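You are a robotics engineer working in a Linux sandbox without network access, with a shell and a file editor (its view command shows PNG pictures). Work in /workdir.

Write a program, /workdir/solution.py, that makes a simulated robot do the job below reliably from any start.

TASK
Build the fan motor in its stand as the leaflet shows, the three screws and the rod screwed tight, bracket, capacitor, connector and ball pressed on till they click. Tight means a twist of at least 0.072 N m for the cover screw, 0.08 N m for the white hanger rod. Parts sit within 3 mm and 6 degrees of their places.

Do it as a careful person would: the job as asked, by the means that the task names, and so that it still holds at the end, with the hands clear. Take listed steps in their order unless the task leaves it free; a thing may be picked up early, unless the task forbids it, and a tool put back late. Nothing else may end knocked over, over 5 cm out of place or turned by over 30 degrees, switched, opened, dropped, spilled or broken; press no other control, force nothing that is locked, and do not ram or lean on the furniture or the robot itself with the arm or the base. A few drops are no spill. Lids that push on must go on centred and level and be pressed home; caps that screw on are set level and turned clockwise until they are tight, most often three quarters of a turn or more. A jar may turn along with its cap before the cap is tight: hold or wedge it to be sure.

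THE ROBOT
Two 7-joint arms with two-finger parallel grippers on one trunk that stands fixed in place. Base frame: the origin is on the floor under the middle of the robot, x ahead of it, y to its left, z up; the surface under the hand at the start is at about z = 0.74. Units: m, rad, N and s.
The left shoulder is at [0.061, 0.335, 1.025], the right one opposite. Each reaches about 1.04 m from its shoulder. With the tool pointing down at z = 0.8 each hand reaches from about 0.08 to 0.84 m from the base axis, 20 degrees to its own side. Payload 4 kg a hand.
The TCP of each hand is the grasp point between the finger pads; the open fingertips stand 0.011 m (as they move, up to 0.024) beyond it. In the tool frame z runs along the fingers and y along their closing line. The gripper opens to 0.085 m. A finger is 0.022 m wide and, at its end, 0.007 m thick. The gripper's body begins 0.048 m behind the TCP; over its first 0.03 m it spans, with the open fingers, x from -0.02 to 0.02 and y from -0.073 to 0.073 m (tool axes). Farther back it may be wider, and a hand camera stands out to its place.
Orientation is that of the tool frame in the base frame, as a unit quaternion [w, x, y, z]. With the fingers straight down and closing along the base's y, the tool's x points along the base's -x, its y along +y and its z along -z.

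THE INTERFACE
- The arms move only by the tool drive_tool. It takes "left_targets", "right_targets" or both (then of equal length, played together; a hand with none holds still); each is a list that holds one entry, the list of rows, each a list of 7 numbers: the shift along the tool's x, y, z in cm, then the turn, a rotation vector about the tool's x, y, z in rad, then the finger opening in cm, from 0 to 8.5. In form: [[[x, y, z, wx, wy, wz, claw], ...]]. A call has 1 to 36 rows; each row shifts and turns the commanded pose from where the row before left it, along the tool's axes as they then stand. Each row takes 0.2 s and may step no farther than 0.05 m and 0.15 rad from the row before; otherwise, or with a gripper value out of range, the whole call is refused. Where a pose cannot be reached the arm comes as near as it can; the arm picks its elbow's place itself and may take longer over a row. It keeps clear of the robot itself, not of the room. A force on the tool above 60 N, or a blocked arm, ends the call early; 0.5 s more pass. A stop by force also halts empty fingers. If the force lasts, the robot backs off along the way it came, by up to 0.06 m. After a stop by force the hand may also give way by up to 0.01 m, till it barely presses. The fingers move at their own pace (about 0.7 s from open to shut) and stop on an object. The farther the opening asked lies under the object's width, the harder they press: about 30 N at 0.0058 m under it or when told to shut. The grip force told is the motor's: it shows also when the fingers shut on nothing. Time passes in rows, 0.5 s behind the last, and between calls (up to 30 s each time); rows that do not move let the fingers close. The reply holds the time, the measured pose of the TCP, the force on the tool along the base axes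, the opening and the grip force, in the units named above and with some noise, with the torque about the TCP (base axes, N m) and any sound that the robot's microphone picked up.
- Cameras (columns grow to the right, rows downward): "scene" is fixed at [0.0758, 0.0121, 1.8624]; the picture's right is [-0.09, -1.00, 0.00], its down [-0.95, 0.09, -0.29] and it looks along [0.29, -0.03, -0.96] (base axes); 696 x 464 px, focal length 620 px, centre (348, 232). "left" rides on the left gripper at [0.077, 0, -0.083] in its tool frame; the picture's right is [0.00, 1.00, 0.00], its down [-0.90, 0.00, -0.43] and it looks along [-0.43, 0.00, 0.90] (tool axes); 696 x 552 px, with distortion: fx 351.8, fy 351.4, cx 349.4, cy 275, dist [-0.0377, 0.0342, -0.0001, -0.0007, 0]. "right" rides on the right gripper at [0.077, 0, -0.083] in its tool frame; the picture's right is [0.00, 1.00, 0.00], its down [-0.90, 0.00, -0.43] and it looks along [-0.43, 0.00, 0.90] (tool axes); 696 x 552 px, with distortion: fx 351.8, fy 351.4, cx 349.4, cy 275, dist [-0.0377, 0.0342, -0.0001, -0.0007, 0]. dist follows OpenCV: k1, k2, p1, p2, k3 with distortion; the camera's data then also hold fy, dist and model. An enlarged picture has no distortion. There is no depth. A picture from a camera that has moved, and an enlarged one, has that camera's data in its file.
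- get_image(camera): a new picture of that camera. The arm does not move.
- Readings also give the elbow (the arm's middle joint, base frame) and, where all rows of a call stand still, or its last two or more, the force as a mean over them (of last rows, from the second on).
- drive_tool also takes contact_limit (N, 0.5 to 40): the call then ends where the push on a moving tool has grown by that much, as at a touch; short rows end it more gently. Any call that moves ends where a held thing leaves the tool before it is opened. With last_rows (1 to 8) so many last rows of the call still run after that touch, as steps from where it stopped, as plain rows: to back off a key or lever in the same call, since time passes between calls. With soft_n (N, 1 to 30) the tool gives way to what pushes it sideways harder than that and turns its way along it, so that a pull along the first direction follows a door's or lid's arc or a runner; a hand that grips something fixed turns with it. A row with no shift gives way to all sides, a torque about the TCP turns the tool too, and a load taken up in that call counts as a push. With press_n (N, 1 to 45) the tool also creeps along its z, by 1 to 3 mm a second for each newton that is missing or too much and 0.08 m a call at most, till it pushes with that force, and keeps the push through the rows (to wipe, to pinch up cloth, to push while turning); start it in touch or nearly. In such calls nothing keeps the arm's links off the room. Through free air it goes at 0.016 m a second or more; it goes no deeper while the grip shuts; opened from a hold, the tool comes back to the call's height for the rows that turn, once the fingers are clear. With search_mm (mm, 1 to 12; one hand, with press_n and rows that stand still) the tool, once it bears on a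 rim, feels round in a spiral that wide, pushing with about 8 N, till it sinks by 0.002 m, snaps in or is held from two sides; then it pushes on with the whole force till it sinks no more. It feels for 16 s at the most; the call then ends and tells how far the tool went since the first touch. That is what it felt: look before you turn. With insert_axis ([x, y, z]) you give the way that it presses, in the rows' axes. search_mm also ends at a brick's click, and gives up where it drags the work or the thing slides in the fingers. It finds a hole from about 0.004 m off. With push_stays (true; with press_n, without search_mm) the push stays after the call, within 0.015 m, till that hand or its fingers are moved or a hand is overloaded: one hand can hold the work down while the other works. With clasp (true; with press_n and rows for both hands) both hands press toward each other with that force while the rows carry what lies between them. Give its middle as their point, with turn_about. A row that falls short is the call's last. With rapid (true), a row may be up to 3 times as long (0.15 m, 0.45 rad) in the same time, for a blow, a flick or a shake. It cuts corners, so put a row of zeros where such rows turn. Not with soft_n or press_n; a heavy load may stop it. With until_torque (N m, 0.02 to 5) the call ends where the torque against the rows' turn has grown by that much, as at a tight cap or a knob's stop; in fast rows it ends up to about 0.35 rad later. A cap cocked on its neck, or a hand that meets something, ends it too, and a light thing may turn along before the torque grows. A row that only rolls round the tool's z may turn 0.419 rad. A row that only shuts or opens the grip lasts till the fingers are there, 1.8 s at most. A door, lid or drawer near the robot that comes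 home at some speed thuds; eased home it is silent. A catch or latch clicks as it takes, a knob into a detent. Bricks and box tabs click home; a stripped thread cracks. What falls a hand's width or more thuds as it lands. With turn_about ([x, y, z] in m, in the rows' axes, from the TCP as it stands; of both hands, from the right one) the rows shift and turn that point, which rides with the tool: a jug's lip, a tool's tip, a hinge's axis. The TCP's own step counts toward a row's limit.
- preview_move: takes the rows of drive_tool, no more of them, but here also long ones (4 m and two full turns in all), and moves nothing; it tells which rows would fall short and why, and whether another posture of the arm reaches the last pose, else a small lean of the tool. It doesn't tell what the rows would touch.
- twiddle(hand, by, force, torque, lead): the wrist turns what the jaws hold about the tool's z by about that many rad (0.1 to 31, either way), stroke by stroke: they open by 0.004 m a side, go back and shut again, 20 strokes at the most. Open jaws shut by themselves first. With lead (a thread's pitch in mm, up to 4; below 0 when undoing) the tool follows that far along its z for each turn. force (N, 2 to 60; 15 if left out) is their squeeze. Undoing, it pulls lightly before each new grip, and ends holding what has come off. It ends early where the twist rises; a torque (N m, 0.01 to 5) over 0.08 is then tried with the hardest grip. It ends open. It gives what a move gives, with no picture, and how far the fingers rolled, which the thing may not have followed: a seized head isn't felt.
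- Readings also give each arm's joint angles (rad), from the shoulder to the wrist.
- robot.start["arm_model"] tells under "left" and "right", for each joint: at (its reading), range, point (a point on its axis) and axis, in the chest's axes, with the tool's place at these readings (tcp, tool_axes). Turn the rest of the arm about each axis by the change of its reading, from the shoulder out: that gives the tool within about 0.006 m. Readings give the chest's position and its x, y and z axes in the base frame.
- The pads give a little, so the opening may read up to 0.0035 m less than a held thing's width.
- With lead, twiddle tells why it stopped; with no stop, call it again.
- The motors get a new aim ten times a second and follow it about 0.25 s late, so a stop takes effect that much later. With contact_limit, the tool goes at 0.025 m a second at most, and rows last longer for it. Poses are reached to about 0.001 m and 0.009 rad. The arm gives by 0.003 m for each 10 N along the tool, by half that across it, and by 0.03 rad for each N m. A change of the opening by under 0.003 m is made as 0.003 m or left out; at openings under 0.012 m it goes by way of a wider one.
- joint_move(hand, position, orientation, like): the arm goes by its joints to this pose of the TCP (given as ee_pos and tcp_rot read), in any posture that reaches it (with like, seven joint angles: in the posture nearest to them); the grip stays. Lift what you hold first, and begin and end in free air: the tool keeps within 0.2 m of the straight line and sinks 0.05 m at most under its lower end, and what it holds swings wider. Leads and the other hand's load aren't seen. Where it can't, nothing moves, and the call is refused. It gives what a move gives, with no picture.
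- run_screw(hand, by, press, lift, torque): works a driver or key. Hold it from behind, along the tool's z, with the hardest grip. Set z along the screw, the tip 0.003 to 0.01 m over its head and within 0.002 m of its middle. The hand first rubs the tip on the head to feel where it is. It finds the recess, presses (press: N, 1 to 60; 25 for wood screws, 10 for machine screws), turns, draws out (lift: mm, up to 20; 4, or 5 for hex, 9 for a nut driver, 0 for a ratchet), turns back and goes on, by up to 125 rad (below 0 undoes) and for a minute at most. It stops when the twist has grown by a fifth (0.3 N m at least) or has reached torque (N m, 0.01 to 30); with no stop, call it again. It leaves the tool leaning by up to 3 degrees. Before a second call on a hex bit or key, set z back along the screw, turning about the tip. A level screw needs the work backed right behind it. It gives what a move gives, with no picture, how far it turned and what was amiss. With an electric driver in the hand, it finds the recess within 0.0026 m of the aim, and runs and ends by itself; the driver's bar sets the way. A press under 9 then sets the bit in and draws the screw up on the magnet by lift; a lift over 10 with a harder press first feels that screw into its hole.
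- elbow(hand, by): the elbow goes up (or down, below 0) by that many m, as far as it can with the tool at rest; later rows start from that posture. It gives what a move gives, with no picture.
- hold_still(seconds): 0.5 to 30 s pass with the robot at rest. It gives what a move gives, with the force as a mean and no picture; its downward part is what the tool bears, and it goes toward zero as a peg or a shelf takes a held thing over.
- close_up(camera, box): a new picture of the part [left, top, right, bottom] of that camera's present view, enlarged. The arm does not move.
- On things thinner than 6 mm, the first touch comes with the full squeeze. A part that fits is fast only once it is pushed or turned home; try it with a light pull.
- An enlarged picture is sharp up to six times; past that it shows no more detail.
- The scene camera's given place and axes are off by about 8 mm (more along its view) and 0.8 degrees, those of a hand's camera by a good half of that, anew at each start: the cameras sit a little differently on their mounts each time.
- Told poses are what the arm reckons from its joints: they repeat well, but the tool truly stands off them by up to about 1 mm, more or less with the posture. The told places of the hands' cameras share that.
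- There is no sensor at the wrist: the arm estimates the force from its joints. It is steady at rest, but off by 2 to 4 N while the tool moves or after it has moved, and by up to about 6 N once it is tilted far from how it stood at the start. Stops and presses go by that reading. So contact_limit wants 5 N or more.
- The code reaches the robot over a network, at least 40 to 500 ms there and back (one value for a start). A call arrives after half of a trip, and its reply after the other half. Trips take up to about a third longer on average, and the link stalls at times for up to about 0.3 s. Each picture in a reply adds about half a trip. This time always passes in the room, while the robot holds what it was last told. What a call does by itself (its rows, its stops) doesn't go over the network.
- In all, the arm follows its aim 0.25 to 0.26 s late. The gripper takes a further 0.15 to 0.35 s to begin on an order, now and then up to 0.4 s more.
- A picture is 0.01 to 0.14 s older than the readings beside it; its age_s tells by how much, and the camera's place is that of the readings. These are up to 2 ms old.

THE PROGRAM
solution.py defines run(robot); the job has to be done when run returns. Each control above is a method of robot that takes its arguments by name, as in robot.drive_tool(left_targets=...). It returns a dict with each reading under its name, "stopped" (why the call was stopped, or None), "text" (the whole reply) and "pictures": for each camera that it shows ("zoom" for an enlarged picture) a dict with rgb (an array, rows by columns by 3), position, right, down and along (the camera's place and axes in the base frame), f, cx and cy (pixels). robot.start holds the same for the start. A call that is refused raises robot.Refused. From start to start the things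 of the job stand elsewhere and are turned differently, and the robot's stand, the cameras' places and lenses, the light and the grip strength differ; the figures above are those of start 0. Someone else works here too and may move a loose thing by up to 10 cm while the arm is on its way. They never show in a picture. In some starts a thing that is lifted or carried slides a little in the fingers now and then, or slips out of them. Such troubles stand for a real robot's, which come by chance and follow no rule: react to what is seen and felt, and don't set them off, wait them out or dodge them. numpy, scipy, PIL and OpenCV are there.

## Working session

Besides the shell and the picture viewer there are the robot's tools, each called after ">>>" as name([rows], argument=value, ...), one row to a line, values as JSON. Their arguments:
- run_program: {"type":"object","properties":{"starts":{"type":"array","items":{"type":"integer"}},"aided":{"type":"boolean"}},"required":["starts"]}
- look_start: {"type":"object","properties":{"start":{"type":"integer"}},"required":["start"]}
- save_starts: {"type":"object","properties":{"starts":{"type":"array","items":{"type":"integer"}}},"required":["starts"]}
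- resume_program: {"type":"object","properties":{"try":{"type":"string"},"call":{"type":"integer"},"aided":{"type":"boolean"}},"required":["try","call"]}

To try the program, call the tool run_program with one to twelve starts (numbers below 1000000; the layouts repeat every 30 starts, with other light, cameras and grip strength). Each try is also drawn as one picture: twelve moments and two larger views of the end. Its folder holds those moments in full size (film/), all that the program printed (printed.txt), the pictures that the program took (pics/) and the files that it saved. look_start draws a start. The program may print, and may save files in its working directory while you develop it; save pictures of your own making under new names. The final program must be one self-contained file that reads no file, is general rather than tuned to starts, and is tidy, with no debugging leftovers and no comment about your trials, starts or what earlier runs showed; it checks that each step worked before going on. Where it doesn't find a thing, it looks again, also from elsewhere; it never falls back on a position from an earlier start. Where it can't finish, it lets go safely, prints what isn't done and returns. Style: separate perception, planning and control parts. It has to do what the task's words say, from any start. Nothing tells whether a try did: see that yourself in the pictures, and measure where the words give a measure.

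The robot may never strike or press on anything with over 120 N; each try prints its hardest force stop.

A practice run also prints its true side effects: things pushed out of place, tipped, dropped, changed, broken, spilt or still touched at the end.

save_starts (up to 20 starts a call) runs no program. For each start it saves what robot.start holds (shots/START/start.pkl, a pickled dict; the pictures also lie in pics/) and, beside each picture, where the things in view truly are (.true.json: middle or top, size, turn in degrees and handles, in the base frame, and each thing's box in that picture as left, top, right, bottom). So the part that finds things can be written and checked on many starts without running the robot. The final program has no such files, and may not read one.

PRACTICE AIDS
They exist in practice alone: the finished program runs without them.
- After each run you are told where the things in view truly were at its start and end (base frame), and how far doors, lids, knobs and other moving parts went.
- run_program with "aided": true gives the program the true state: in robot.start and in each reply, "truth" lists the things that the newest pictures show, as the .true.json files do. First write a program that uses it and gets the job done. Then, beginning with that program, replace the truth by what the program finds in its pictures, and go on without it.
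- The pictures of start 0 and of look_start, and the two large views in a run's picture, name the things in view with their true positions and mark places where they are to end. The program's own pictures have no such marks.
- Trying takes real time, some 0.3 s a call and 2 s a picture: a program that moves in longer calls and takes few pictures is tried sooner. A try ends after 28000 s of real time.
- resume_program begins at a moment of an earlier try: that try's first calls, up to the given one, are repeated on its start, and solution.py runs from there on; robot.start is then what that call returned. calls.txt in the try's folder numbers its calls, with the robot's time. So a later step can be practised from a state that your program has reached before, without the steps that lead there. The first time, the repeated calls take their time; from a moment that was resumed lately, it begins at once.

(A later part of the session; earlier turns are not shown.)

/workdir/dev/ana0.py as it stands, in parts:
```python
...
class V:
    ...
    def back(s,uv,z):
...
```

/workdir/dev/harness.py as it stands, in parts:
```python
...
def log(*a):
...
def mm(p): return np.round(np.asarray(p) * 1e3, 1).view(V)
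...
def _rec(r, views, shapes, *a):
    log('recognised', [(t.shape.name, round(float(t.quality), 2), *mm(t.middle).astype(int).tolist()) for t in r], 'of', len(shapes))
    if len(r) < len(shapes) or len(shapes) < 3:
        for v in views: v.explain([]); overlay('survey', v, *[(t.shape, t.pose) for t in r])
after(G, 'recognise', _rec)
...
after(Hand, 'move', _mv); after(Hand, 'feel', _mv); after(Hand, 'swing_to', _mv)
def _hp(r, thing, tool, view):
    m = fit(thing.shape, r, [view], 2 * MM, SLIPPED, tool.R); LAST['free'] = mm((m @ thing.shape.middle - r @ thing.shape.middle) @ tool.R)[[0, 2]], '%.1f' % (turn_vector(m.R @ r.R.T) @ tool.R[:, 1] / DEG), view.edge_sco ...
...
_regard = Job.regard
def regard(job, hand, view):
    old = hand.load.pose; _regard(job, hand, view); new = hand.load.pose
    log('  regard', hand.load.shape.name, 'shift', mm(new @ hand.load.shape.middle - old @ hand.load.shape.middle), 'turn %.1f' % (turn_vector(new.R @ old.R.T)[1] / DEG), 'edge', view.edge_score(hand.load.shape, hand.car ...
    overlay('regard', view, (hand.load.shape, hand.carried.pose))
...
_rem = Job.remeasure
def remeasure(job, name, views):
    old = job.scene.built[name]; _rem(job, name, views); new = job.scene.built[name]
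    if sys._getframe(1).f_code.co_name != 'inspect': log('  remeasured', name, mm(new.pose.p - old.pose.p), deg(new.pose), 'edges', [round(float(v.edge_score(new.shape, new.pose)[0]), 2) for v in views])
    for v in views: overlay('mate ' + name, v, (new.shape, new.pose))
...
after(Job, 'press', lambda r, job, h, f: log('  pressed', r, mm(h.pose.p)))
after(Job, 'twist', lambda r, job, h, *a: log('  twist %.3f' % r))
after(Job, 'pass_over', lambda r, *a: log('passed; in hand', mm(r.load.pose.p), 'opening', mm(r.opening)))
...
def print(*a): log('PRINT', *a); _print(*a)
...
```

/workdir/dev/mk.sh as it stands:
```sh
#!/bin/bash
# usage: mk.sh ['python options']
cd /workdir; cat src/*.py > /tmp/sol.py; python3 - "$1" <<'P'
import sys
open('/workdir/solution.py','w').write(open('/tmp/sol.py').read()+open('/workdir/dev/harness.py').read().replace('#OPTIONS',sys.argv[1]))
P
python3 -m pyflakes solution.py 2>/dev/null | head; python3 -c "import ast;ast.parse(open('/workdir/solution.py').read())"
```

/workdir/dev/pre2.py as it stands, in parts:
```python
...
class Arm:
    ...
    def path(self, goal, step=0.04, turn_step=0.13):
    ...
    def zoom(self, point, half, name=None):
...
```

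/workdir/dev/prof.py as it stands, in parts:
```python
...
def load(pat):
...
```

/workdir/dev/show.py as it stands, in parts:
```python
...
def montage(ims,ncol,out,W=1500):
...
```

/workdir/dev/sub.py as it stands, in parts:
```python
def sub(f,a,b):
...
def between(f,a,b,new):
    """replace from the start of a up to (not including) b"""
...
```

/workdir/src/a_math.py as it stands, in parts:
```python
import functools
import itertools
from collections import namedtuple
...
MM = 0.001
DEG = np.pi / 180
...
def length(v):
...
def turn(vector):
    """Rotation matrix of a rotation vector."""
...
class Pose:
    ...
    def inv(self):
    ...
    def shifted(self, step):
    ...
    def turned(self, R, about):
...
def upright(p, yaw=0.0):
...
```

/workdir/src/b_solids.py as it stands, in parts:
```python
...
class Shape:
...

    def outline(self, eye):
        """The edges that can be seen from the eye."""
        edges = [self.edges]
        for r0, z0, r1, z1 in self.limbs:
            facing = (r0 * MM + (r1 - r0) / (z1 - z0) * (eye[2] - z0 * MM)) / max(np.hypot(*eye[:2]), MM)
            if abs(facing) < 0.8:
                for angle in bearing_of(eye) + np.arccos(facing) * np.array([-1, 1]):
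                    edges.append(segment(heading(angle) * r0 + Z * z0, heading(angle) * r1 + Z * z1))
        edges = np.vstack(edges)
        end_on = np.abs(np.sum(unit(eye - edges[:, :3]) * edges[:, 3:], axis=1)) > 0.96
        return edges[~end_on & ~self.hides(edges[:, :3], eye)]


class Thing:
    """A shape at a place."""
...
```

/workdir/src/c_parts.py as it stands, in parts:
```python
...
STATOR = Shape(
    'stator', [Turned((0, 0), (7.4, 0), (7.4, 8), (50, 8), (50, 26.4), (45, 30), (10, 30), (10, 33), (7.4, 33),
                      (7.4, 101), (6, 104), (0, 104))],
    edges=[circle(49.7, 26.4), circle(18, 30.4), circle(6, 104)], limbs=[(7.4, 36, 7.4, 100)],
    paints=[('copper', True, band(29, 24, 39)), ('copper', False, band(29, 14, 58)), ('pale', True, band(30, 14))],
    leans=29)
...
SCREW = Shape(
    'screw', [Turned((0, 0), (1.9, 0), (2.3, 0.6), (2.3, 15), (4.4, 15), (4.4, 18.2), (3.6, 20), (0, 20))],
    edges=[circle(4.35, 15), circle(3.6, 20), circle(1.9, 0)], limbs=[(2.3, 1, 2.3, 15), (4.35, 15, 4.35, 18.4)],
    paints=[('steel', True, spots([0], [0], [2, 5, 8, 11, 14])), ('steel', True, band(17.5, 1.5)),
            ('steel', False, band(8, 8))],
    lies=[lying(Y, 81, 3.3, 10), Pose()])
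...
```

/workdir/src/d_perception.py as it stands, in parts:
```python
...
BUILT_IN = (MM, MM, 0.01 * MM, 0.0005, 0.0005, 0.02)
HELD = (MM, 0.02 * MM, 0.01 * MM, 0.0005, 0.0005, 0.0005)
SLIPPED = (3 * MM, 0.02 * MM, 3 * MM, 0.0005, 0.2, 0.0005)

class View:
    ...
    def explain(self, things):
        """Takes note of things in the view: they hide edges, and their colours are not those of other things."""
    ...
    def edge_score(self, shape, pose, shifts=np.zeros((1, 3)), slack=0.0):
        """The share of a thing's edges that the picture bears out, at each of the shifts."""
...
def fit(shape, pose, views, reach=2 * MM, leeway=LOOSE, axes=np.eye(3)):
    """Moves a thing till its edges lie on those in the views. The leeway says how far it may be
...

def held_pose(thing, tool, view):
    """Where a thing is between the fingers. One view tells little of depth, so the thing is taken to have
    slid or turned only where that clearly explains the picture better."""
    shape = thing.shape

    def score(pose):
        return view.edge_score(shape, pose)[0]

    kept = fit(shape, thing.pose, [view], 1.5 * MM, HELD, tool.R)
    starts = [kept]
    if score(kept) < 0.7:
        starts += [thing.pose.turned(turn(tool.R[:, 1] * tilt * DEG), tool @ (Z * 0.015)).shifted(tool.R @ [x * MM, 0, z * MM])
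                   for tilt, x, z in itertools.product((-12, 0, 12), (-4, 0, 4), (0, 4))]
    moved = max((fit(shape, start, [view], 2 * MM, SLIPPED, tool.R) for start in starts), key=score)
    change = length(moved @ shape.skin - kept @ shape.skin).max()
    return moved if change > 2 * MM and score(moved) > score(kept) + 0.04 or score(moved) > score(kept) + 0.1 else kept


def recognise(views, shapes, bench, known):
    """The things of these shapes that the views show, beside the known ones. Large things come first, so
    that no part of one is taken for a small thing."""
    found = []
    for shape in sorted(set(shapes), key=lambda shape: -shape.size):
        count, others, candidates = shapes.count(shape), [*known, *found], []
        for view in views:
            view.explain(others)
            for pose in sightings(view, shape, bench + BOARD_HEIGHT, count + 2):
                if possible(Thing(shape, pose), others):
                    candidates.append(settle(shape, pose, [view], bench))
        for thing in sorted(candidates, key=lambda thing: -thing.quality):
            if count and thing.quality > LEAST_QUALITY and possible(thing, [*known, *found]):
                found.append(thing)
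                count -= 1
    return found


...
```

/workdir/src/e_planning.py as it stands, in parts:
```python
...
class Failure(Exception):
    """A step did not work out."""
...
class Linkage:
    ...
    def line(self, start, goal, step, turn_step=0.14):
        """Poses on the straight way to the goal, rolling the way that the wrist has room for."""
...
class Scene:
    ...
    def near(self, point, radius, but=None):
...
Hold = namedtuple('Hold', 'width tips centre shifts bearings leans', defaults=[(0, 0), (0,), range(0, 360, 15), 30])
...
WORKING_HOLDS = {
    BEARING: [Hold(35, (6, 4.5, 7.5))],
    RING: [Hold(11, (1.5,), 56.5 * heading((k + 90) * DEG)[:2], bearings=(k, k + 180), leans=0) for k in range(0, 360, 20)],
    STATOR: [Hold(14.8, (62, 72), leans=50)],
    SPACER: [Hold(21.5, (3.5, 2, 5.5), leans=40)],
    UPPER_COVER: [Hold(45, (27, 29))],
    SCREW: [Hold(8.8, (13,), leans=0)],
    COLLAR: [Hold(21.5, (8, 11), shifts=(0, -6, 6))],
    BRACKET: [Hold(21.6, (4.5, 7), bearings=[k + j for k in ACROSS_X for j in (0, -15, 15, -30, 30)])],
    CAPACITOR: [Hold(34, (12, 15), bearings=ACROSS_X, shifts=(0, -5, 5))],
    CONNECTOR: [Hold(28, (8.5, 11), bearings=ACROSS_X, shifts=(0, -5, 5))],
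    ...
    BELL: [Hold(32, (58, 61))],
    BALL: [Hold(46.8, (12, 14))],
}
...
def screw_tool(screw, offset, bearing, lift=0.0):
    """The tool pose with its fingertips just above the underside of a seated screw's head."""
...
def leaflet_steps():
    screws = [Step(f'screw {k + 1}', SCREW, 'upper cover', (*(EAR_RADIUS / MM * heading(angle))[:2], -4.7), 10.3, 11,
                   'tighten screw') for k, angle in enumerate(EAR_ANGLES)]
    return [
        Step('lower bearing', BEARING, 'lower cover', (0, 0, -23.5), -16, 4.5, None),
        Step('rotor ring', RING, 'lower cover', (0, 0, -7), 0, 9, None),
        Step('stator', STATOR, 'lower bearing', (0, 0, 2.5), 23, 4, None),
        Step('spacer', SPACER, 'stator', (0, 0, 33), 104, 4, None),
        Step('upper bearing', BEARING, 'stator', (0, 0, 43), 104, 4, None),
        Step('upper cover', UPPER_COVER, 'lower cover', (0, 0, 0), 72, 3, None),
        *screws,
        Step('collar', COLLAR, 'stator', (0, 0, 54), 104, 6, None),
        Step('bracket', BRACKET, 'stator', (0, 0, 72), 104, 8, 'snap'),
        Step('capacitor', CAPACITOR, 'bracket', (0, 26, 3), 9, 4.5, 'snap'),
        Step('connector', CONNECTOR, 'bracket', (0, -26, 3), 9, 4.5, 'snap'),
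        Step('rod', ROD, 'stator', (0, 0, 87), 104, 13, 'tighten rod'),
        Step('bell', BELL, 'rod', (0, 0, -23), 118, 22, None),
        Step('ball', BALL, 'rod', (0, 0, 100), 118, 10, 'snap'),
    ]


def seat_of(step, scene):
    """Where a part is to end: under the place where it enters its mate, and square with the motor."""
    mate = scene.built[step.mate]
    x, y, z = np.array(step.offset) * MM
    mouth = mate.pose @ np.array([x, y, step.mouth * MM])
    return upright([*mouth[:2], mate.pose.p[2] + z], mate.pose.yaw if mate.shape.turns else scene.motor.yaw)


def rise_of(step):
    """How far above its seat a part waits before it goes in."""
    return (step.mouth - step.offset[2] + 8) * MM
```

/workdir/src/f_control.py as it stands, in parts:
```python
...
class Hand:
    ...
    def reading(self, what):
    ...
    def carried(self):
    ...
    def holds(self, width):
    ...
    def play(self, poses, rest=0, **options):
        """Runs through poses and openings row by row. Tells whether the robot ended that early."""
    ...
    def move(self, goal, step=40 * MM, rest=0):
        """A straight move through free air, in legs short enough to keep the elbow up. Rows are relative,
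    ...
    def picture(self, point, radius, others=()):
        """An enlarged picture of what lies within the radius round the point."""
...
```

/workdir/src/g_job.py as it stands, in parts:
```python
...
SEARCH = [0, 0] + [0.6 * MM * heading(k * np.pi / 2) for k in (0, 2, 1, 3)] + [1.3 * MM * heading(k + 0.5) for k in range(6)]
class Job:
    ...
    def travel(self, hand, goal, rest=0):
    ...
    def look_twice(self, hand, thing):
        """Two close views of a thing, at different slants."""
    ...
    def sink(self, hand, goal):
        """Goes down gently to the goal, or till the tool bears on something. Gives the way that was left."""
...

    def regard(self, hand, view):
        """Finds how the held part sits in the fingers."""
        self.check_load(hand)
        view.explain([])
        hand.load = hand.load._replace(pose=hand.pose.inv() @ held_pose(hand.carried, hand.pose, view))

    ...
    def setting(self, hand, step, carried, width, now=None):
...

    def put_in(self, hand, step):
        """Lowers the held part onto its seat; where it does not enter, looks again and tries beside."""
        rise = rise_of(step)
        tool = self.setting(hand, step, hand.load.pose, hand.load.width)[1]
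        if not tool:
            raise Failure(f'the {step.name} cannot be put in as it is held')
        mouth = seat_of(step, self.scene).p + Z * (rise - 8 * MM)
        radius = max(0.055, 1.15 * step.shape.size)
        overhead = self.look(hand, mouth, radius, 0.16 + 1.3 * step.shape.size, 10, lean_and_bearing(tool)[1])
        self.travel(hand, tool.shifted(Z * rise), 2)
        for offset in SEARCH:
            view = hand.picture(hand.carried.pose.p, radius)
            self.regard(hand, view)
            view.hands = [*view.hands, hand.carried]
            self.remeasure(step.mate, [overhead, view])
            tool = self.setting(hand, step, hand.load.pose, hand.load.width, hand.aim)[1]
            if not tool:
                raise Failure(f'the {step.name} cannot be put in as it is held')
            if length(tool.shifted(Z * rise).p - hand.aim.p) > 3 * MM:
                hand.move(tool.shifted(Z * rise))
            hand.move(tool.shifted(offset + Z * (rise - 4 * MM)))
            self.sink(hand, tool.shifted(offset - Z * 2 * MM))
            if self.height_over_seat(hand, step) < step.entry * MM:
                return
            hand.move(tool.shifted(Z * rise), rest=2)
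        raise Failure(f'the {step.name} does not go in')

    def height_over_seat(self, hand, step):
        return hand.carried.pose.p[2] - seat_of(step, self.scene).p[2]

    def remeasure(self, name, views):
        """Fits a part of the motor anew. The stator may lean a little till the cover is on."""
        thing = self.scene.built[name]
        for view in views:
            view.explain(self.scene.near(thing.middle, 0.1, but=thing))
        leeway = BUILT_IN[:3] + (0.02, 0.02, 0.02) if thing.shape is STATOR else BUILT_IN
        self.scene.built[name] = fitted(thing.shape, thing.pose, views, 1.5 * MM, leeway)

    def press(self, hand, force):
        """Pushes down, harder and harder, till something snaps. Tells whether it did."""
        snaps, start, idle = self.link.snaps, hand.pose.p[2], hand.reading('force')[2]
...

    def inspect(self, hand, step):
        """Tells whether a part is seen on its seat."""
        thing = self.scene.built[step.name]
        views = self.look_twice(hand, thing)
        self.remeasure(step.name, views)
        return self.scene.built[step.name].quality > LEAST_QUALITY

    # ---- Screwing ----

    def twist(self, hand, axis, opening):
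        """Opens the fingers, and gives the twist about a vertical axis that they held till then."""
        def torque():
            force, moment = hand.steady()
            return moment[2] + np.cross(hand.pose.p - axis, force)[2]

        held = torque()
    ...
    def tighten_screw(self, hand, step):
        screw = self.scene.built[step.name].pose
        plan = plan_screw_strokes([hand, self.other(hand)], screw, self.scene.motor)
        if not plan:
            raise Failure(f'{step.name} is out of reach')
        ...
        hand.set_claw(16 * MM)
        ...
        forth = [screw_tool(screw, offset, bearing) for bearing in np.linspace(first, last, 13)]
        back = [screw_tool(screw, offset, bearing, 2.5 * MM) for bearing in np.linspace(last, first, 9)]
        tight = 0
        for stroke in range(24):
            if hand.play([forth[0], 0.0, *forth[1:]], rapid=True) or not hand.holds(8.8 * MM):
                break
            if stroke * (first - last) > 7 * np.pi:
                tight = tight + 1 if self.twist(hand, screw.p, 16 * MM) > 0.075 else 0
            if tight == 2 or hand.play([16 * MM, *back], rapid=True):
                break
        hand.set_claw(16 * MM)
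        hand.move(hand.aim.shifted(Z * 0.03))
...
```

```bash
cd /workdir; python3 - <<'E'
import sys; sys.path.insert(0,'dev')
from sub import *
# deeper holds
sub('e',"BEARING: [Hold(35, (6, 4.5, 7.5))]","BEARING: [Hold(35, (2.5, 4.5, 7))]")
sub('e',"SPACER: [Hold(21.5, (3.5, 2, 5.5), leans=40)]","SPACER: [Hold(21.5, (1.8, 3.5, 5.5), leans=40)]")
sub('e',"UPPER_COVER: [Hold(45, (27, 29))]","UPPER_COVER: [Hold(45, (25.5, 28))]")
sub('e',"SCREW: [Hold(8.8, (13,), leans=0)]","SCREW: [Hold(8.8, (11.5,), leans=0)]")
sub('e',"COLLAR: [Hold(21.5, (8, 11),","COLLAR: [Hold(21.5, (5, 8, 11),")
sub('e',"CAPACITOR: [Hold(34, (12, 15),","CAPACITOR: [Hold(34, (10, 14),")
sub('e',"BALL: [Hold(46.8, (12, 14))]","BALL: [Hold(46.8, (8, 12))]")
sub('e',"(0, 0, -23.5), -16, 4.5, None)","(0, 0, -23.5), -16, 6.5, None)")
sub('e',"-4.7), 10.3, 11,","-4.7), 10.3, 9.5,")
between('e',"def seat_of(",None,'''def seat_of(step, scene):
    """Where a part is to end: under the place where it enters its mate, and square with the motor."""
    mate = scene.built[step.mate]
    x, y, z = np.array(step.offset) * MM
    mouth = mate.pose @ np.array([x, y, step.mouth * MM])
    return upright([*mouth[:2], mate.pose.p[2] + z], mate.pose.yaw if mate.shape.turns else scene.motor.yaw)


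def depth_of(step):
    """How far a part goes in."""
    return (step.mouth - step.offset[2]) * MM


def rise_of(step):
    """How far above its seat a part waits, and is looked at, before it goes in."""
    return depth_of(step) + (14 if step.shape is SCREW else 8) * MM
''')
sub('b',"    def outline(self, eye):",'''    def detail(self, point, radius):
        """The same shape with only the edges near a point."""
        shape = copy.copy(self)
        shape.edges, shape.limbs = self.edges[length(self.edges[:, :3] - point) < radius], ()
        return shape

    def outline(self, eye):''')
sub('a',"import functools\n","import copy\nimport functools\n")
sub('d',"SLIPPED = (","SWUNG = (MM, 0.02 * MM, 0.01 * MM, 0.0005, 0.03, 0.0005)\nSLIPPED = (")
between('d',"def held_pose(","def recognise(",'''def held_pose(thing, tool, view, may_slide):
    """Where a thing is between the fingers. One view tells little of depth, so the thing is taken to have
    slid or turned only where that clearly explains the picture better."""
    shape = thing.shape

    def score(pose):
        return view.edge_score(shape, pose)[0]

    kept = fit(shape, thing.pose, [view], 1.5 * MM, SWUNG if shape is SCREW or shape.size > 0.035 else HELD, tool.R)
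    starts = [kept]
    if score(kept) < 0.7:
        starts += [thing.pose.turned(turn(tool.R[:, 1] * tilt * DEG), tool @ (Z * 0.015)).shifted(tool.R @ [x * MM, 0, z * MM])
                   for tilt, x, z in itertools.product((-12, 0, 12), (-4, 0, 4), (0, 4) if may_slide else (0,))]
    leeway = SLIPPED if may_slide else SLIPPED[:2] + HELD[2:3] + SLIPPED[3:]
    moved = max((fit(shape, start, [view], 2 * MM, leeway, tool.R) for start in starts), key=score)
    return moved if score(moved) > score(kept) + 0.1 else kept


''')
between('g',"    def put_in(self","    # ---- Screwing",'''    def put_in(self, hand, step):
        """Lowers the held part onto its seat; where it does not enter, looks again and tries beside."""
        rise, tool, touched = rise_of(step), None, False
        for offset in SEARCH:
            tool = self.aligned(hand, step, tool)
            if length(tool.shifted(Z * rise).p - hand.aim.p) > 2 * MM:
                self.travel(hand, tool.shifted(Z * rise), 2)
            view = hand.picture(hand.carried.pose.p, max(0.045, 1.15 * step.shape.size))
            self.regard(hand, view, not touched)
            view.hands = [*view.hands, hand.carried]
            self.remeasure(step.mate, [view], np.array([*step.offset[:2], step.mouth]) * MM, 0.6 * step.shape.size + 6 * MM)
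            tool = self.aligned(hand, step, tool)
            hand.move(tool.shifted(offset + Z * (depth_of(step) + 4 * MM)))
            self.sink(hand, tool.shifted(offset - Z * 6 * MM))
            height = self.height_over_seat(hand, step)
            if height < step.entry * MM:
                return
            if abs(height - depth_of(step)) < 6 * MM:
                touched = True
                hand.load = hand.load._replace(pose=hand.pose.inv() @ hand.carried.pose.shifted(Z * (depth_of(step) - height)))
            hand.move(hand.aim.shifted(Z * (rise - height)), rest=2)
        raise Failure(f'the {step.name} does not go in')

    def aligned(self, hand, step, now):
        tool = self.setting(hand, step, hand.load.pose, hand.load.width, now)[1]
        if not tool:
            raise Failure(f'the {step.name} cannot be put in as it is held')
        return tool

    def height_over_seat(self, hand, step):
        return hand.carried.pose.p[2] - seat_of(step, self.scene).p[2]

    def remeasure(self, name, views, mouth=None, radius=0.0):
        """Fits a part of the motor anew, and last by its edges round the mouth that another part is to enter.
        The stator may lean a little till the cover is on."""
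        thing = self.scene.built[name]
        for view in views:
            view.explain(self.scene.near(thing.middle, 0.1, but=thing))
        leeway = BUILT_IN[:3] + (0.02, 0.02, 0.02) if thing.shape is STATOR else BUILT_IN
        pose = fit(thing.shape, thing.pose, views, 1.5 * MM, leeway)
        if radius:
            pose = fit(thing.shape.detail(mouth, radius), pose, views, 0.8 * MM, (0.3 * MM, 0.3 * MM) + BUILT_IN[2:5] + (1e-4,))
        self.scene.built[name] = Thing(thing.shape, pose)

    def press(self, hand, force):
        """Pushes down, harder and harder, till something snaps. Tells whether it did."""
        snaps, start, idle = self.link.snaps, hand.pose.p[2], hand.reading('force')[2]
        for _ in range(12):
            hand.play([hand.aim.shifted(-Z * 1.5 * MM)], rest=1)
            if self.link.snaps > snaps or hand.reading('force')[2] - idle > force or start - hand.pose.p[2] > 7 * MM:
                break
        hand.play([hand.aim.shifted(Z * (hand.pose.p[2] - hand.aim.p[2]))])
        return self.link.snaps > snaps

    def inspect(self, hand, step):
        """Tells whether a part is seen on its seat."""
        thing = self.scene.built[step.name]
        views = self.look_twice(hand, thing)
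        self.remeasure(step.name, views)
        return True

''')
sub('g','''    def regard(self, hand, view):''','''    def regard(self, hand, view, may_slide=True):''')
sub('g',"held_pose(hand.carried, hand.pose, view)","held_pose(hand.carried, hand.pose, view, may_slide)")
sub('g',"            if hand.play([forth[0], 0.0, *forth[1:]], rapid=True) or not hand.holds(8.8 * MM):\n                break\n","            hand.play([forth[0], 0.0, *forth[1:]], rapid=True)\n")
sub('g',"            if tight == 2 or hand.play([16 * MM, *back], rapid=True):\n                break\n","""            if tight == 2:
                break
            hand.play([16 * MM, *hand.arm.line(hand.aim, back, 0.01, 0.4)], rapid=True)
""")
sub('g',"        back = [screw_tool(screw, offset, bearing, 2.5 * MM) for bearing in np.linspace(last, first, 9)]\n","        back = [screw_tool(screw, offset, bearing, 2.5 * MM) for bearing in np.linspace(last, first, 9)]\n")
sub('g',"hand.play([16 * MM, *hand.arm.line(hand.aim, back, 0.01, 0.4)], rapid=True)","""here = np.argmax([np.trace(pose.R.T @ hand.aim.R) for pose in back])
            hand.play([16 * MM, *back[here:]], rapid=True)""")
sub('h',"def _hp(r, thing, tool, view):","def _hp(r, thing, tool, view, *a):")
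sub('h',"def regard(job, hand, view):\n    old = hand.load.pose; _regard(job, hand, view);","def regard(job, hand, view, *a):\n    old = hand.load.pose; _regard(job, hand, view, *a);")
sub('h',"def remeasure(job, name, views):\n    old = job.scene.built[name]; _rem(job, name, views);","def remeasure(job, name, views, *a):\n    old = job.scene.built[name]; _rem(job, name, views, *a);")
sub('h',"log('  twist %.3f' % r))","log('  twist %.3f' % r, 'open', mm(LAST.get('held', 0))))\nafter(Hand, 'steady', lambda r, h: h.opening < 0.012 and LAST.update(held=h.opening))")
sub('h',"""    log('recognised', [(t.shape.name, round(float(t.quality), 2), *mm(t.middle).astype(int).tolist()) for t in r], 'of', len(shapes))""","""    log('recognised', len(r), 'of', len(shapes), ' '.join('%s %.2f %d,%d;' % (t.shape.name, t.quality, *(t.middle[:2] * 1e3)) for t in r))""")
sub('h',"        for v in views: v.explain([]); overlay","        for v in views[:8]: v.explain([]); overlay")
E
dev/mk.sh ""
```

```text
(no output)
```

>>> run_program(starts=[0,3,5,6], aided=true)

```text
start 0: the program ran to its end; ended at 2204 s after 1001 calls; force stops 0; side effects: none; picture: runs/026_start0/film.png
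truly, at the start (base frame, m): ball bearing middle [0.338, 0.163, 0.753], turned -90.0 degrees; rotor ring middle [0.403, 0.383, 0.755], turned -90.0 degrees; wound stator middle [0.634, 0.405, 0.792], turned 64.0 degrees; brass spacer middle [0.338, 0.298, 0.753], turned -90.0 degrees; ball bearing middle [0.338, 0.233, 0.753], turned -90.0 degrees; upper motor cover middle [0.517, 0.218, 0.766], turned -90.0 degrees; black collar middle [0.339, -0.338, 0.757], turned 119.0 degrees; white bell cover middle [0.563, -0.178, 0.783], turned -90.0 degrees; cover screw middle [0.401, -0.124, 0.752], turned 44.0 degrees; cover screw middle [0.338, -0.183, 0.758], turned -90.0 degrees; cover screw middle [0.324, -0.245, 0.752], turned 39.0 degrees; clip bracket middle [0.463, -0.168, 0.755], turned -90.0 degrees; black box capacitor middle [0.463, -0.248, 0.761], turned -90.0 degrees; blue connector middle [0.514, -0.264, 0.757], turned -25.0 degrees; white hanger rod middle [0.578, -0.283, 0.807], turned -90.0 degrees; black hanger ball middle [0.596, -0.419, 0.759], turned -119.0 degrees
truly, at the end (base frame, m): ball bearing middle [0.468, 0.006, 0.763], turned -92.0 degrees; rotor ring middle [0.468, 0.007, 0.781], turned -132.0 degrees; wound stator middle [0.468, 0.006, 0.812], turned -16.0 degrees; brass spacer middle [0.468, 0.006, 0.798], turned -148.0 degrees; ball bearing middle [0.468, 0.006, 0.808], turned -113.0 degrees; upper motor cover middle [0.476, 0.007, 0.799], turned -90.0 degrees; white bell cover middle [0.468, 0.006, 0.86], turned -71.0 degrees; cover screw middle [0.429, 0.074, 0.786], turned -40.0 degrees; cover screw middle [0.546, 0.007, 0.786], turned 39.0 degrees; clip bracket middle [0.468, 0.006, 0.84], turned -90.0 degrees; black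 box capacitor middle [0.468, 0.032, 0.851], turned -90.0 degrees; blue connector middle [0.468, -0.02, 0.845], turned -91.0 degrees; white hanger rod middle [0.468, 0.006, 0.906], turned 100.0 degrees; black hanger ball middle [0.468, 0.006, 0.958], turned -60.0 degrees; yellow screwdriver middle [0.396, -0.252, 0.768], turned 90.0 degrees; motor parts board middle [0.463, 0.298, 0.75], turned -90.0 degrees
stator: the stator has moved
stator: the stator was not where it had been seen

start 3: the program ran to its end; ended at 107 s after 43 calls; force stops 0; side effects: none; picture: runs/026_start3/film.png
truly, at the start (base frame, m): ball bearing middle [0.438, 0.163, 0.753], turned -90.0 degrees; rotor ring middle [0.503, 0.383, 0.755], turned -90.0 degrees; wound stator middle [0.732, 0.406, 0.792], turned -111.0 degrees; brass spacer middle [0.413, 0.401, 0.753], turned 99.0 degrees; ball bearing middle [0.438, 0.233, 0.753], turned -90.0 degrees; upper motor cover middle [0.617, 0.218, 0.766], turned -90.0 degrees; black collar middle [0.438, -0.283, 0.757], turned -90.0 degrees; white bell cover middle [0.663, -0.178, 0.783], turned -90.0 degrees; cover screw middle [0.438, -0.148, 0.758], turned -90.0 degrees; cover screw middle [0.455, -0.382, 0.752], turned -157.0 degrees; cover screw middle [0.438, -0.218, 0.758], turned -90.0 degrees; clip bracket middle [0.557, -0.184, 0.755], turned 93.0 degrees; black box capacitor middle [0.49, -0.12, 0.756], turned 88.0 degrees; blue connector middle [0.55, -0.367, 0.757], turned 93.0 degrees; white hanger rod middle [0.678, -0.283, 0.807], turned -90.0 degrees; black hanger ball middle [0.578, -0.315, 0.759], turned -176.0 degrees
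truly, at the end (base frame, m): ball bearing middle [0.438, 0.163, 0.753], turned -90.0 degrees; rotor ring middle [0.503, 0.383, 0.755], turned -90.0 degrees; wound stator middle [0.732, 0.406, 0.792], turned -111.0 degrees; brass spacer middle [0.413, 0.401, 0.753], turned 99.0 degrees; ball bearing middle [0.438, 0.233, 0.753], turned -90.0 degrees; upper motor cover middle [0.617, 0.218, 0.766], turned -90.0 degrees; black collar middle [0.438, -0.283, 0.757], turned -90.0 degrees; white bell cover middle [0.663, -0.178, 0.783], turned -90.0 degrees; cover screw middle [0.438, -0.148, 0.758], turned -90.0 degrees; cover screw middle [0.438, -0.218, 0.758], turned -90.0 degrees; clip bracket middle [0.557, -0.184, 0.755], turned 93.0 degrees; black box capacitor middle [0.49, -0.12, 0.756], turned 88.0 degrees; blue connector middle [0.55, -0.367, 0.757], turned 93.0 degrees; white hanger rod middle [0.678, -0.283, 0.807], turned -90.0 degrees; black hanger ball middle [0.578, -0.315, 0.759], turned -176.0 degrees; lower motor cover middle [0.578, 0.007, 0.766], turned -90.0 degrees
seen @ np.array([-0.09, 0, PLATE_HEIGHT - RIM_HEIGHT])) + RIM_HEIGHT - PLATE_HEIGHT
          ~~~~~~~~~~~~~~~~^^^^^^^^^^^^^^^^^^^^^^^^^^^^^^^^^^^^^^^^^^^^^^^^^^^^^^^^^^^^^^
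  File "solution.py", line 1491, in feel_height
    self.travel(hand, over)
    ~~~~~~~~~~~^^^^^^^^^^^^
  File "solution.py", line 1418, in travel
    waypoints = route(hand.arm, hand.aim, goal, hand.outline, self.obstacles(hand), self.scene.bench + BOARD_HEIGHT)
  File "solution.py", line 989, in route
    raise Failure(f'there is no free way to {goal.p.round(3)}')
<run_path>.Failure: there is no free way to [0.5 0.  1.4]

start 5: the program ran to its end; ended at 53 s after 24 calls; force stops 0; side effects: cf stand is still touched; picture: runs/026_start5/film.png
truly, at the start (base frame, m): ball bearing middle [0.388, 0.213, 0.753], turned -90.0 degrees; rotor ring middle [0.453, 0.433, 0.755], turned -90.0 degrees; wound stator middle [0.738, 0.397, 0.792], turned -175.0 degrees; brass spacer middle [0.388, 0.348, 0.753], turned -90.0 degrees; ball bearing middle [0.388, 0.283, 0.753], turned -90.0 degrees; upper motor cover middle [0.567, 0.268, 0.766], turned -90.0 degrees; black collar middle [0.375, -0.32, 0.757], turned 172.0 degrees; white bell cover middle [0.613, -0.128, 0.783], turned -90.0 degrees; cover screw middle [0.388, -0.098, 0.758], turned -90.0 degrees; cover screw middle [0.388, -0.133, 0.758], turned -90.0 degrees; cover screw middle [0.409, -0.268, 0.752], turned -52.0 degrees; clip bracket middle [0.513, -0.118, 0.755], turned -90.0 degrees; black box capacitor middle [0.513, -0.198, 0.761], turned -90.0 degrees; blue connector middle [0.528, -0.304, 0.757], turned 157.0 degrees; white hanger rod middle [0.628, -0.233, 0.807], turned -90.0 degrees; black hanger ball middle [0.473, -0.366, 0.759], turned 26.0 degrees
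truly, at the end (base frame, m): ball bearing middle [0.388, 0.213, 0.753], turned -90.0 degrees; rotor ring middle [0.453, 0.433, 0.755], turned -90.0 degrees; wound stator middle [0.738, 0.397, 0.792], turned -175.0 degrees; brass spacer middle [0.388, 0.348, 0.753], turned -90.0 degrees; ball bearing middle [0.388, 0.283, 0.753], turned -90.0 degrees; upper motor cover middle [0.567, 0.268, 0.766], turned -90.0 degrees; black collar middle [0.375, -0.32, 0.757], turned 172.0 degrees; white bell cover middle [0.613, -0.128, 0.783], turned -90.0 degrees; cover screw middle [0.388, -0.098, 0.758], turned -90.0 degrees; cover screw middle [0.388, -0.133, 0.758], turned -90.0 degrees; cover screw middle [0.409, -0.268, 0.752], turned -52.0 degrees; clip bracket middle [0.513, -0.118, 0.755], turned -90.0 degrees; black box capacitor middle [0.513, -0.198, 0.761], turned -90.0 degrees; blue connector middle [0.528, -0.304, 0.757], turned 157.0 degrees; white hanger rod middle [0.628, -0.233, 0.807], turned -90.0 degrees; black hanger ball middle [0.473, -0.366, 0.759], turned 26.0 degrees
py", line 1479, in calibrate
    rim = self.feel_height(hand, seen @ np.array([-0.09, 0, PLATE_HEIGHT - RIM_HEIGHT])) + RIM_HEIGHT - PLATE_HEIGHT
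          ~~~~~~~~~~~~~~~~^^^^^^^^^^^^^^^^^^^^^^^^^^^^^^^^^^^^^^^^^^^^^^^^^^^^^^^^^^^^^^
  File "solution.py", line 1492, in feel_height
    hand.move(over.shifted(-Z * 0.035))
    ~~~~~~~~~^^^^^^^^^^^^^^^^^^^^^^^^^^
  File "solution.py", line 1906, in new
    r = old(*a, **k)
  File "solution.py", line 1349, in move
    raise Failure(f'the {self.name} hand cannot reach {goal.p.round(3)}')
<run_path>.Failure: the left hand cannot reach [0.4 0.1 0.8]

start 6: the program ran to its end; ended at 1326 s after 682 calls; force stops 0; side effects: cf screw2 is still touched; picture: runs/026_start6/film.png
truly, at the start (base frame, m): ball bearing middle [0.338, 0.113, 0.753], turned -90.0 degrees; rotor ring middle [0.403, 0.333, 0.755], turned -90.0 degrees; wound stator middle [0.553, 0.333, 0.802], turned -90.0 degrees; ball bearing middle [0.338, 0.183, 0.753], turned -90.0 degrees; upper motor cover middle [0.517, 0.168, 0.766], turned -90.0 degrees; black collar middle [0.333, -0.415, 0.757], turned 94.0 degrees; white bell cover middle [0.563, -0.228, 0.783], turned -90.0 degrees; cover screw middle [0.338, -0.198, 0.758], turned -90.0 degrees; cover screw middle [0.371, -0.436, 0.752], turned -144.0 degrees; cover screw middle [0.342, -0.359, 0.752], turned -147.0 degrees; clip bracket middle [0.463, -0.218, 0.755], turned -90.0 degrees; black box capacitor middle [0.328, -0.307, 0.756], turned 4.0 degrees; blue connector middle [0.499, -0.398, 0.757], turned 32.0 degrees; white hanger rod middle [0.578, -0.333, 0.807], turned -90.0 degrees; black hanger ball middle [0.562, -0.419, 0.759], turned -110.0 degrees; lower motor cover middle [0.477, -0.043, 0.766], turned -90.0 degrees
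truly, at the end (base frame, m): ball bearing middle [0.469, -0.044, 0.763], turned -89.0 degrees; rotor ring middle [0.469, -0.044, 0.781], turned -129.0 degrees; wound stator middle [0.469, -0.044, 0.812], turned -128.0 degrees; ball bearing middle [0.469, -0.044, 0.808], turned -90.0 degrees; upper motor cover middle [0.478, -0.044, 0.799], turned -89.0 degrees; black collar middle [0.333, -0.415, 0.757], turned 94.0 degrees; white bell cover middle [0.563, -0.228, 0.783], turned -90.0 degrees; cover screw middle [0.598, -0.065, 0.743], turned 2.0 degrees; cover screw middle [0.448, -0.452, 0.782], turned -118.0 degrees; clip bracket middle [0.463, -0.218, 0.755], turned -90.0 degrees; black box capacitor middle [0.328, -0.307, 0.756], turned 4.0 degrees; blue connector middle [0.499, -0.398, 0.757], turned 32.0 degrees; white hanger rod middle [0.578, -0.333, 0.807], turned -90.0 degrees; black hanger ball middle [0.562, -0.419, 0.759], turned -109.0 degrees; hanger parts board middle [0.463, -0.333, 0.752], turned -90.0 degrees; yellow screwdriver middle [0.396, -0.303, 0.768], turned 90.0 degrees
upper bearing: the left hand was stopped: stopped in row 6 (left hand): the held thing left the tool; the commanded pose is now the measured one
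upper bearing: the fingers missed the bearing
upper bearing: the left hand was stopped: stopped in row 5 (left hand): the held thing left the tool; the commanded pose is now the measured one
screw 1: the right hand cannot reach [ 0.5 -0.   0.8]
screw 1: the hands cannot meet to pass the screw
screw 1: the hands cannot meet to pass the screw
screw 2: the hands cannot meet to pass the screw
screw 2: the hands cannot meet to pass the screw
screw 2: the right hand was stopped: stopped in row 5 (right hand): the held thing left the tool; the commanded pose is now the measured one
screw 2: the hands cannot meet to pass the screw
screw 2: the hands cannot meet to pass the screw
Traceback (most recent call last):
  File "solution.py", line 2004, in run
    try: _run(SPY)
         ~~~~^^^^^
  File "solution.py", line 1855, in run
    job.work(step)
    ~~~~~~~~^^^^^^
  File "solution.py", line 1990, in work
    return _work(job, step)
  File "solution.py", line 1848, in work
    raise Failure(f'the {step.name} is not in')
<run_path>.Failure: the screw 2 is not in
```

```bash
cd /workdir; n=$(grep "===== screw 1" runs/026_start0/log.txt | awk '{print $1}'); W=150 dev/lg 026_start0 $n 9999 "hover\|grasp\|picked\|sank\|remeas" | sed 's/truth //'
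```

```text
 258 505 inspect upper cover miss (0.8 -0.2 0.0) [0.91, 0.84] free (0.2 -0.4 1.3) tilt 0.2 [0.92, 0.8] d(-9.9 -0.7 0.4) t0 y-90.0
 258 505 ===== screw 1 cpu 40
 266 521 examined right screw q 0.49 (336.2 -183.6 758.1) yaw 0 moved (0.2 0.6 0) d(-1.8 -0.6 0.1) t0 y-90.0
 277 540 regard screw shift (-0.2 0.0 0) turn -0.1 edge 0.40 free (0.8 -1.0) -1.0 0.41 d(-1.1 -1.2 -0.6) t3 y-71.0
 280 546 over seat 4.90
 304 634 !! drive_tool ['stopped in row 14 (right hand): the held thing left the tool; the commanded pose is now the measured one']
 307 639 twist -0.162 open 0.00
 312 652 twist 023 open 8.80
 317 665 twist 0.012 open 8.80
 322 678 twist 0.181 open 8.80
 327 692 twist 0.053 open 5.10
 332 705 twist 0.022 open 5.10
 334 714 !! drive_tool ['stopped in row 14 (right hand): the held thing left the tool; the commanded pose is now the measured one']
 337 718 twist 0.071 open 0.00
 342 731 twist 065 open 8.80
 347 744 twist 027 open 8.80
 352 757 twist 051 open 8.80
 357 770 twist 0.176 open 8.80
 362 783 twist 0.118 open 6.70
 372 799 inspect screw 1 miss (0.7 1.2 0) [0.78, 0.76] free (1.5 0.9 -0.5) tilt 6.5 [0.78, 0.67] d(-0.8 -1.8 0.4) t0 y39.0
 372 799 ===== screw 2 cpu 41
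 379 809 examined right screw q 0.34 (398.8 -124.7 751.4) tilt 81.0 yaw -136.7 moved (0.4 0.3 0.0) d(-1.2 -0.7 0.4) t81 y101.0
 390 832 regard screw shift (-1.2 0 0) turn 0.4 edge 0.40 free (-1.3 1.6) -0.6 0.41 d(-1.3 1.3 -0.5) t45 y-94.0
 397 845 spotted (-0.7 -1.8 -1.4) [ 0.9 1.4 -1.5] [0.82, 0.74]
 406 863 passed; in hand (0.2 0.0 35.1) opening 8.80
 410 870 regard screw shift (-0.1 0.0 0) turn 1.3 edge 0.73 free (-1.0 1.7) 0.8 0.73 d(-1.4 0.1 -0.4) t2 y-144.0
 413 876 over seat 5.00
 419 888 !! elbow ['elbow']
 441 969 twist 0.074 open 8.80
 446 982 twist -0.121 open 8.80
 448 990 !! drive_tool ['stopped in row 11 (left hand): the held thing left the tool; the commanded pose is now the measured one']
 451 995 twist 005 open 0.00
 456 1008 twist 0.017 open 8.80
 461 1020 twist 0.038 open 8.80
 466 1033 twist 0.138 open 8.80
 471 1046 twist 077 open 8.80
 476 1058 twist 0.090 open 8.80
 481 1071 twist 0.037 open 8.80
 486 1084 twist -0.110 open 8.80
 491 1097 twist 036 open 8.80
 496 1110 twist 004 open 8.00
 498 1119 !! drive_tool ['stopped in row 14 (left hand): the held thing left the tool; the commanded pose is now the measured one']
 501 1124 twist 066 open 0.00
 506 1136 twist 088 open 8.80
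 511 1149 twist 0.081 open 8.80
 516 1162 twist 007 open 8.80
 523 1178 !! elbow ['elbow']
 527 1182 inspect screw 2 miss (-1.1 0 0) [0.63, 0.6] free (1.2 -1.4 -0.8) tilt 6.6 [0.71, 0.58] d(-0.5 -0.3 0.4) t0 y-40.0
 527 1182 ===== screw 3 cpu 43
 536 1200 examined right screw q 0.29 (322.3 -247.4 751.4) tilt 81.0 yaw -137.2 moved (2.1 -1.2 0.0) d(-1.7 -1.4 0.4) t81 y-18.0
 557 1236 examined right screw q 0.34 (478.2 -329.7 751.4) tilt 81.0 yaw -170.9 moved (1.0 -1.1 0.4) d(-2.8 -0.7 0.4) t81 y-52.0
 577 1269 examined right screw q 0.33 (477.5 -329.9 751.4) tilt 81.0 yaw -179.6 moved (0.1 -0.9 0.9) d(-2.5 -0.9 0.4) t81 y-60.0
 588 1290 regard screw shift (-0.3 0 0.0) turn 0.5 edge 0.34 free (-1.3 1.5) -0.8 0.33 d(-1.1 1.4 -0.6) t45 y-113.0
 595 1304 spotted (-0.5 -0.8 -0.5) [ 2.9 1.5 -1.5] [0.87, 0.67]
 604 1322 passed; in hand (0.1 0.0 35.7) opening 8.80
 608 1328 regard screw shift (0.8 0 0.0) turn 1.2 edge 0.61 free (-0.9 1.6) 1.2 0.62 d(-1.0 0.1 0.1) t3 y-137.0
 611 1335 over seat 4.10
 637 1425 twist 0.076 open 8.80
 642 1438 twist 0.070 open 8.80
 647 1451 twist 0.039 open 8.80
 652 1464 twist 0.023 open 8.80
 654 1471 !! drive_tool ['stopped in row 9 (left hand): the held thing left the tool; the commanded pose is now the measured one']
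 657 1476 twist 022 open 0.00
 662 1487 twist 0.083 open 8.30
 667 1500 twist 007 open 8.30
 672 1512 twist 062 open 8.80
 677 1525 twist -0.184 open 8.80
 682 1538 twist 0.074 open 8.80
 687 1551 twist 006 open 8.80
 692 1564 twist 026 open 8.30
 697 1577 twist 078 open 8.30
 702 1590 twist 0.034 open 8.30
 707 1603 twist 0.021 open 8.30
 712 1616 twist 0.038 open 8.30
 722 1631 inspect screw 3 miss (0.6 -0.7 0) [0.77, 0.78] free (2.1 0.7 -0.4) tilt 8.2 [0.77, 0.72] d(-0.6 -0.2 0.4) t0 y-35.0
 722 1631 ===== collar cpu 47
 731 1648 examined right collar q 0.73 (337.3 -338.3 757.1) yaw 0.0 moved (0.4 0.1 0) d(-1.7 -0.3 0.1) t0 y119.0
 742 1668 regard collar shift (-0.5 0.0 0) turn 0 edge 0.26 free (3.0 -3.4) 2.4 0.34 d(-1.8 -1.0 -0.5) t0 y159.0
 745 1677 over seat 3.80
 754 1689 inspect collar miss (-0.3 0.1 0) [0.51, 0.43] free (0.3 0.4 2.4) tilt 3.9 [0.67, 0.81] d(-1.3 -1.3 -3.9) t2 y156.0
 754 1689 ===== bracket cpu 49
 761 1698 examined right bracket q 0.61 (462.1 -168.8 755.1) yaw 0.6 moved (-0.6 0.9 0) d(-0.9 -0.8 0.1) t0 y-90.0
 772 1719 regard bracket shift (0.2 0.0 0.0) turn 1.3 edge 0.59 free (2.0 -2.6) 1.2 0.66 d(-0.8 -1.0 -0.4) t0 y-91.0
 775 1727 over seat 3.80
 788 1744 pressed False (467.2 6.5 862.2)
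 797 1758 inspect bracket miss (-0.7 -0.2 0) [0.79, 0.53] free (1.0 0.4 1.7) tilt 2.8 [0.83, 0.58] d(-1.7 -1.7 -3.9) t2 y-92.0
 797 1758 ===== capacitor cpu 50
 803 1767 examined right capacitor q 0.66 (461.6 -248.8 761.1) yaw 0.5 moved (-0.9 -1.2 0.0) d(-1.4 -0.8 0.1) t0 y-90.0
 814 1789 regard capacitor shift (-0.5 0.0 0.0) turn 0 edge 0.51 free (1.7 -2.5) 1.2 0.45 d(-0.6 -1.3 0.3) t0 y-91.0
 817 1795 over seat 3.40
 830 1812 pressed False (468.4 32.1 870.1)
 839 1825 inspect capacitor miss (0.2 -0.7 0.0) [0.86, 0.54] free (0.4 1.2 2.9) tilt 1.8 [0.91, 0.7] d(-0.9 -1.5 -2.9) t0 y-92.0
 839 1825 ===== connector cpu 51
 845 1836 examined right connector q 0.52 (512.8 -266.2 757.1) yaw 66.1 moved (1.5 -0.8 0.0) d(-1.2 -2.2 0.1) t0 y-25.0
 850 1849 !! elbow ['elbow']
 858 1863 regard connector shift (0.4 0.0 0) turn 0.0 edge 0.56 free (0.4 -0.7) 1.9 0.57 d(-0.9 -1.1 0.6) t0 y-91.0
 862 1871 over seat 2.60
 870 1882 !! drive_tool ['heard: snap']
 871 1883 pressed True (467.2 -21.0 868.4)
 880 1897 inspect connector miss (0.0 -0.5 0.0) [0.43, 0.78] free (1.3 1.0 2.2) tilt 1.2 [0.86, 0.76] d(-1.1 -1.8 -1.9) t0 y-91.0
 880 1897 ===== rod cpu 52
 886 1907 examined right rod q 0.59 (576.9 -284.6 807.1) yaw 0 moved (-1.3 -0.9 0) d(-1.1 -1.6 0.1) t0 y-90.0
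 897 1928 regard rod shift (-0.6 0.0 0) turn 0.4 edge 0.38 free (1.3 -2.5) -0.5 0.40 d(-0.8 -1.2 0.2) t1 y-51.0
 900 1934 over seat 8.20
 911 1964 !! elbow ['elbow']
 920 2057 !! twiddle ['the twist at the wrist rose to the torque asked for', 'fingers rolled: 4.52', 'strokes: 4', 'stopped: the twist at the wrist ro
 933 2082 inspect rod miss (0.6 -0.2 0) [0.53, 0.67] free (-0.2 -0.3 -0.5) tilt 0.1 [0.56, 0.68] d(-0.1 -0.9 0.1) t0 y100.0
 933 2082 ===== bell cpu 53
 939 2092 examined right bell q 0.56 (562.3 -179.7 783.1) yaw -0.1 moved (1.9 -0.4 8.0) d(-0.7 -1.7 0.1) t0 y-90.0
 950 2113 regard bell shift (-1.3 0.0 1.0) turn -1.1 edge 0.63 free (0 0.0) 0.0 0.63 d(-1.3 -1.0 -0.5) t0 y-71.0
 953 2126 over seat 10.30
 962 2138 inspect bell miss (0 -0.1 0) [0.31, 0.57] free (-0.9 -0.9 -1.4) tilt 0.4 [0.4, 0.57] d(-0.1 -1.1 -0.9) t0 y-71.0
 962 2138 ===== ball cpu 54
 969 2150 examined right ball q 0.71 (594.5 -419.8 759.1) yaw 0 moved (-0.4 -0.1 0.0) d(-1.5 -0.8 0.1) t0 y-119.0
 980 2171 regard ball shift (-0.5 0.0 0) turn 0 edge 0.33 free (2.7 -3.1) 2.1 0.40 d(-0.7 -0.2 0.0) t1 y-60.0
 983 2178 over seat 1.60
 990 2187 !! drive_tool ['heard: snap']
 991 2188 pressed True (467.6 5.5 976.8)
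 999 2198 inspect ball miss (0.4 0.0 0.0) [0.53, 0.75] free (0.6 0.1 0.8) tilt 2.6 [0.84, 0.59] d(-0.6 -1.2 0.1) t0 y-60.0
1001 2203 end cpu 56
```

```bash
cd /workdir; dev/lg 026_start3 0 99 "^ \{0,2\}[A-Za-z~^]\|^    [a-z~^]" | head; dev/lg 026_start5 0 99 | head -4; head -5 runs/026_start3/log.txt | cut -c1-200;  head -3 runs/026_start5/log.txt| cut -c1-200; python3 - <<'E'
import sys,glob,cv2; sys.path.insert(0,'/workdir/dev')
from show import montage
fs=sorted(glob.glob('/workdir/runs/026_start3/pics/*zoom.png'))[4:9]+sorted(glob.glob('/workdir/runs/026_start5/pics/*zoom.png'))[:5]
montage([cv2.imread(f) for f in fs],5,'/tmp/m.png',1500); print(len(fs))
E
```

```text
 24 64 sank left left 43.00 at (478.2 10.4 775.9)
 26 67 calibrated left (-2.5 -1.8 -10.2) (-7.0 -9.7 47.0) motor (568.8 5.9 781.4) yaw -2.7 bias (0.0 0.0 0.0) miss 10.86 n 5 white [108. 100. 84.9]
 43 107 Traceback (most recent call last):
 43 107 end cpu 6
 10 30 !! elbow ['elbow']
 24 53 Traceback (most recent call last):
 24 53 end cpu 4
  24    64   sank left left 43.00 at (478.2 10.4 775.9) F [0.9 1.  2.6]
  26    67 calibrated left (-2.5 -1.8 -10.2) (-7.0 -9.7 47.0) motor (568.8 5.9 781.4) tilt 0.0 yaw -2.7 bias (0.0 0.0 0.0) miss 10.86 n 5 white [108.  100.   84.9]
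  43   107 Traceback (most recent call last):
  File "solution.py", line 2004, in run
    try: _run(SPY)
  10    30 !! elbow ['elbow']
  24    53 Traceback (most recent call last):
  File "solution.py", line 2004, in run
10
```

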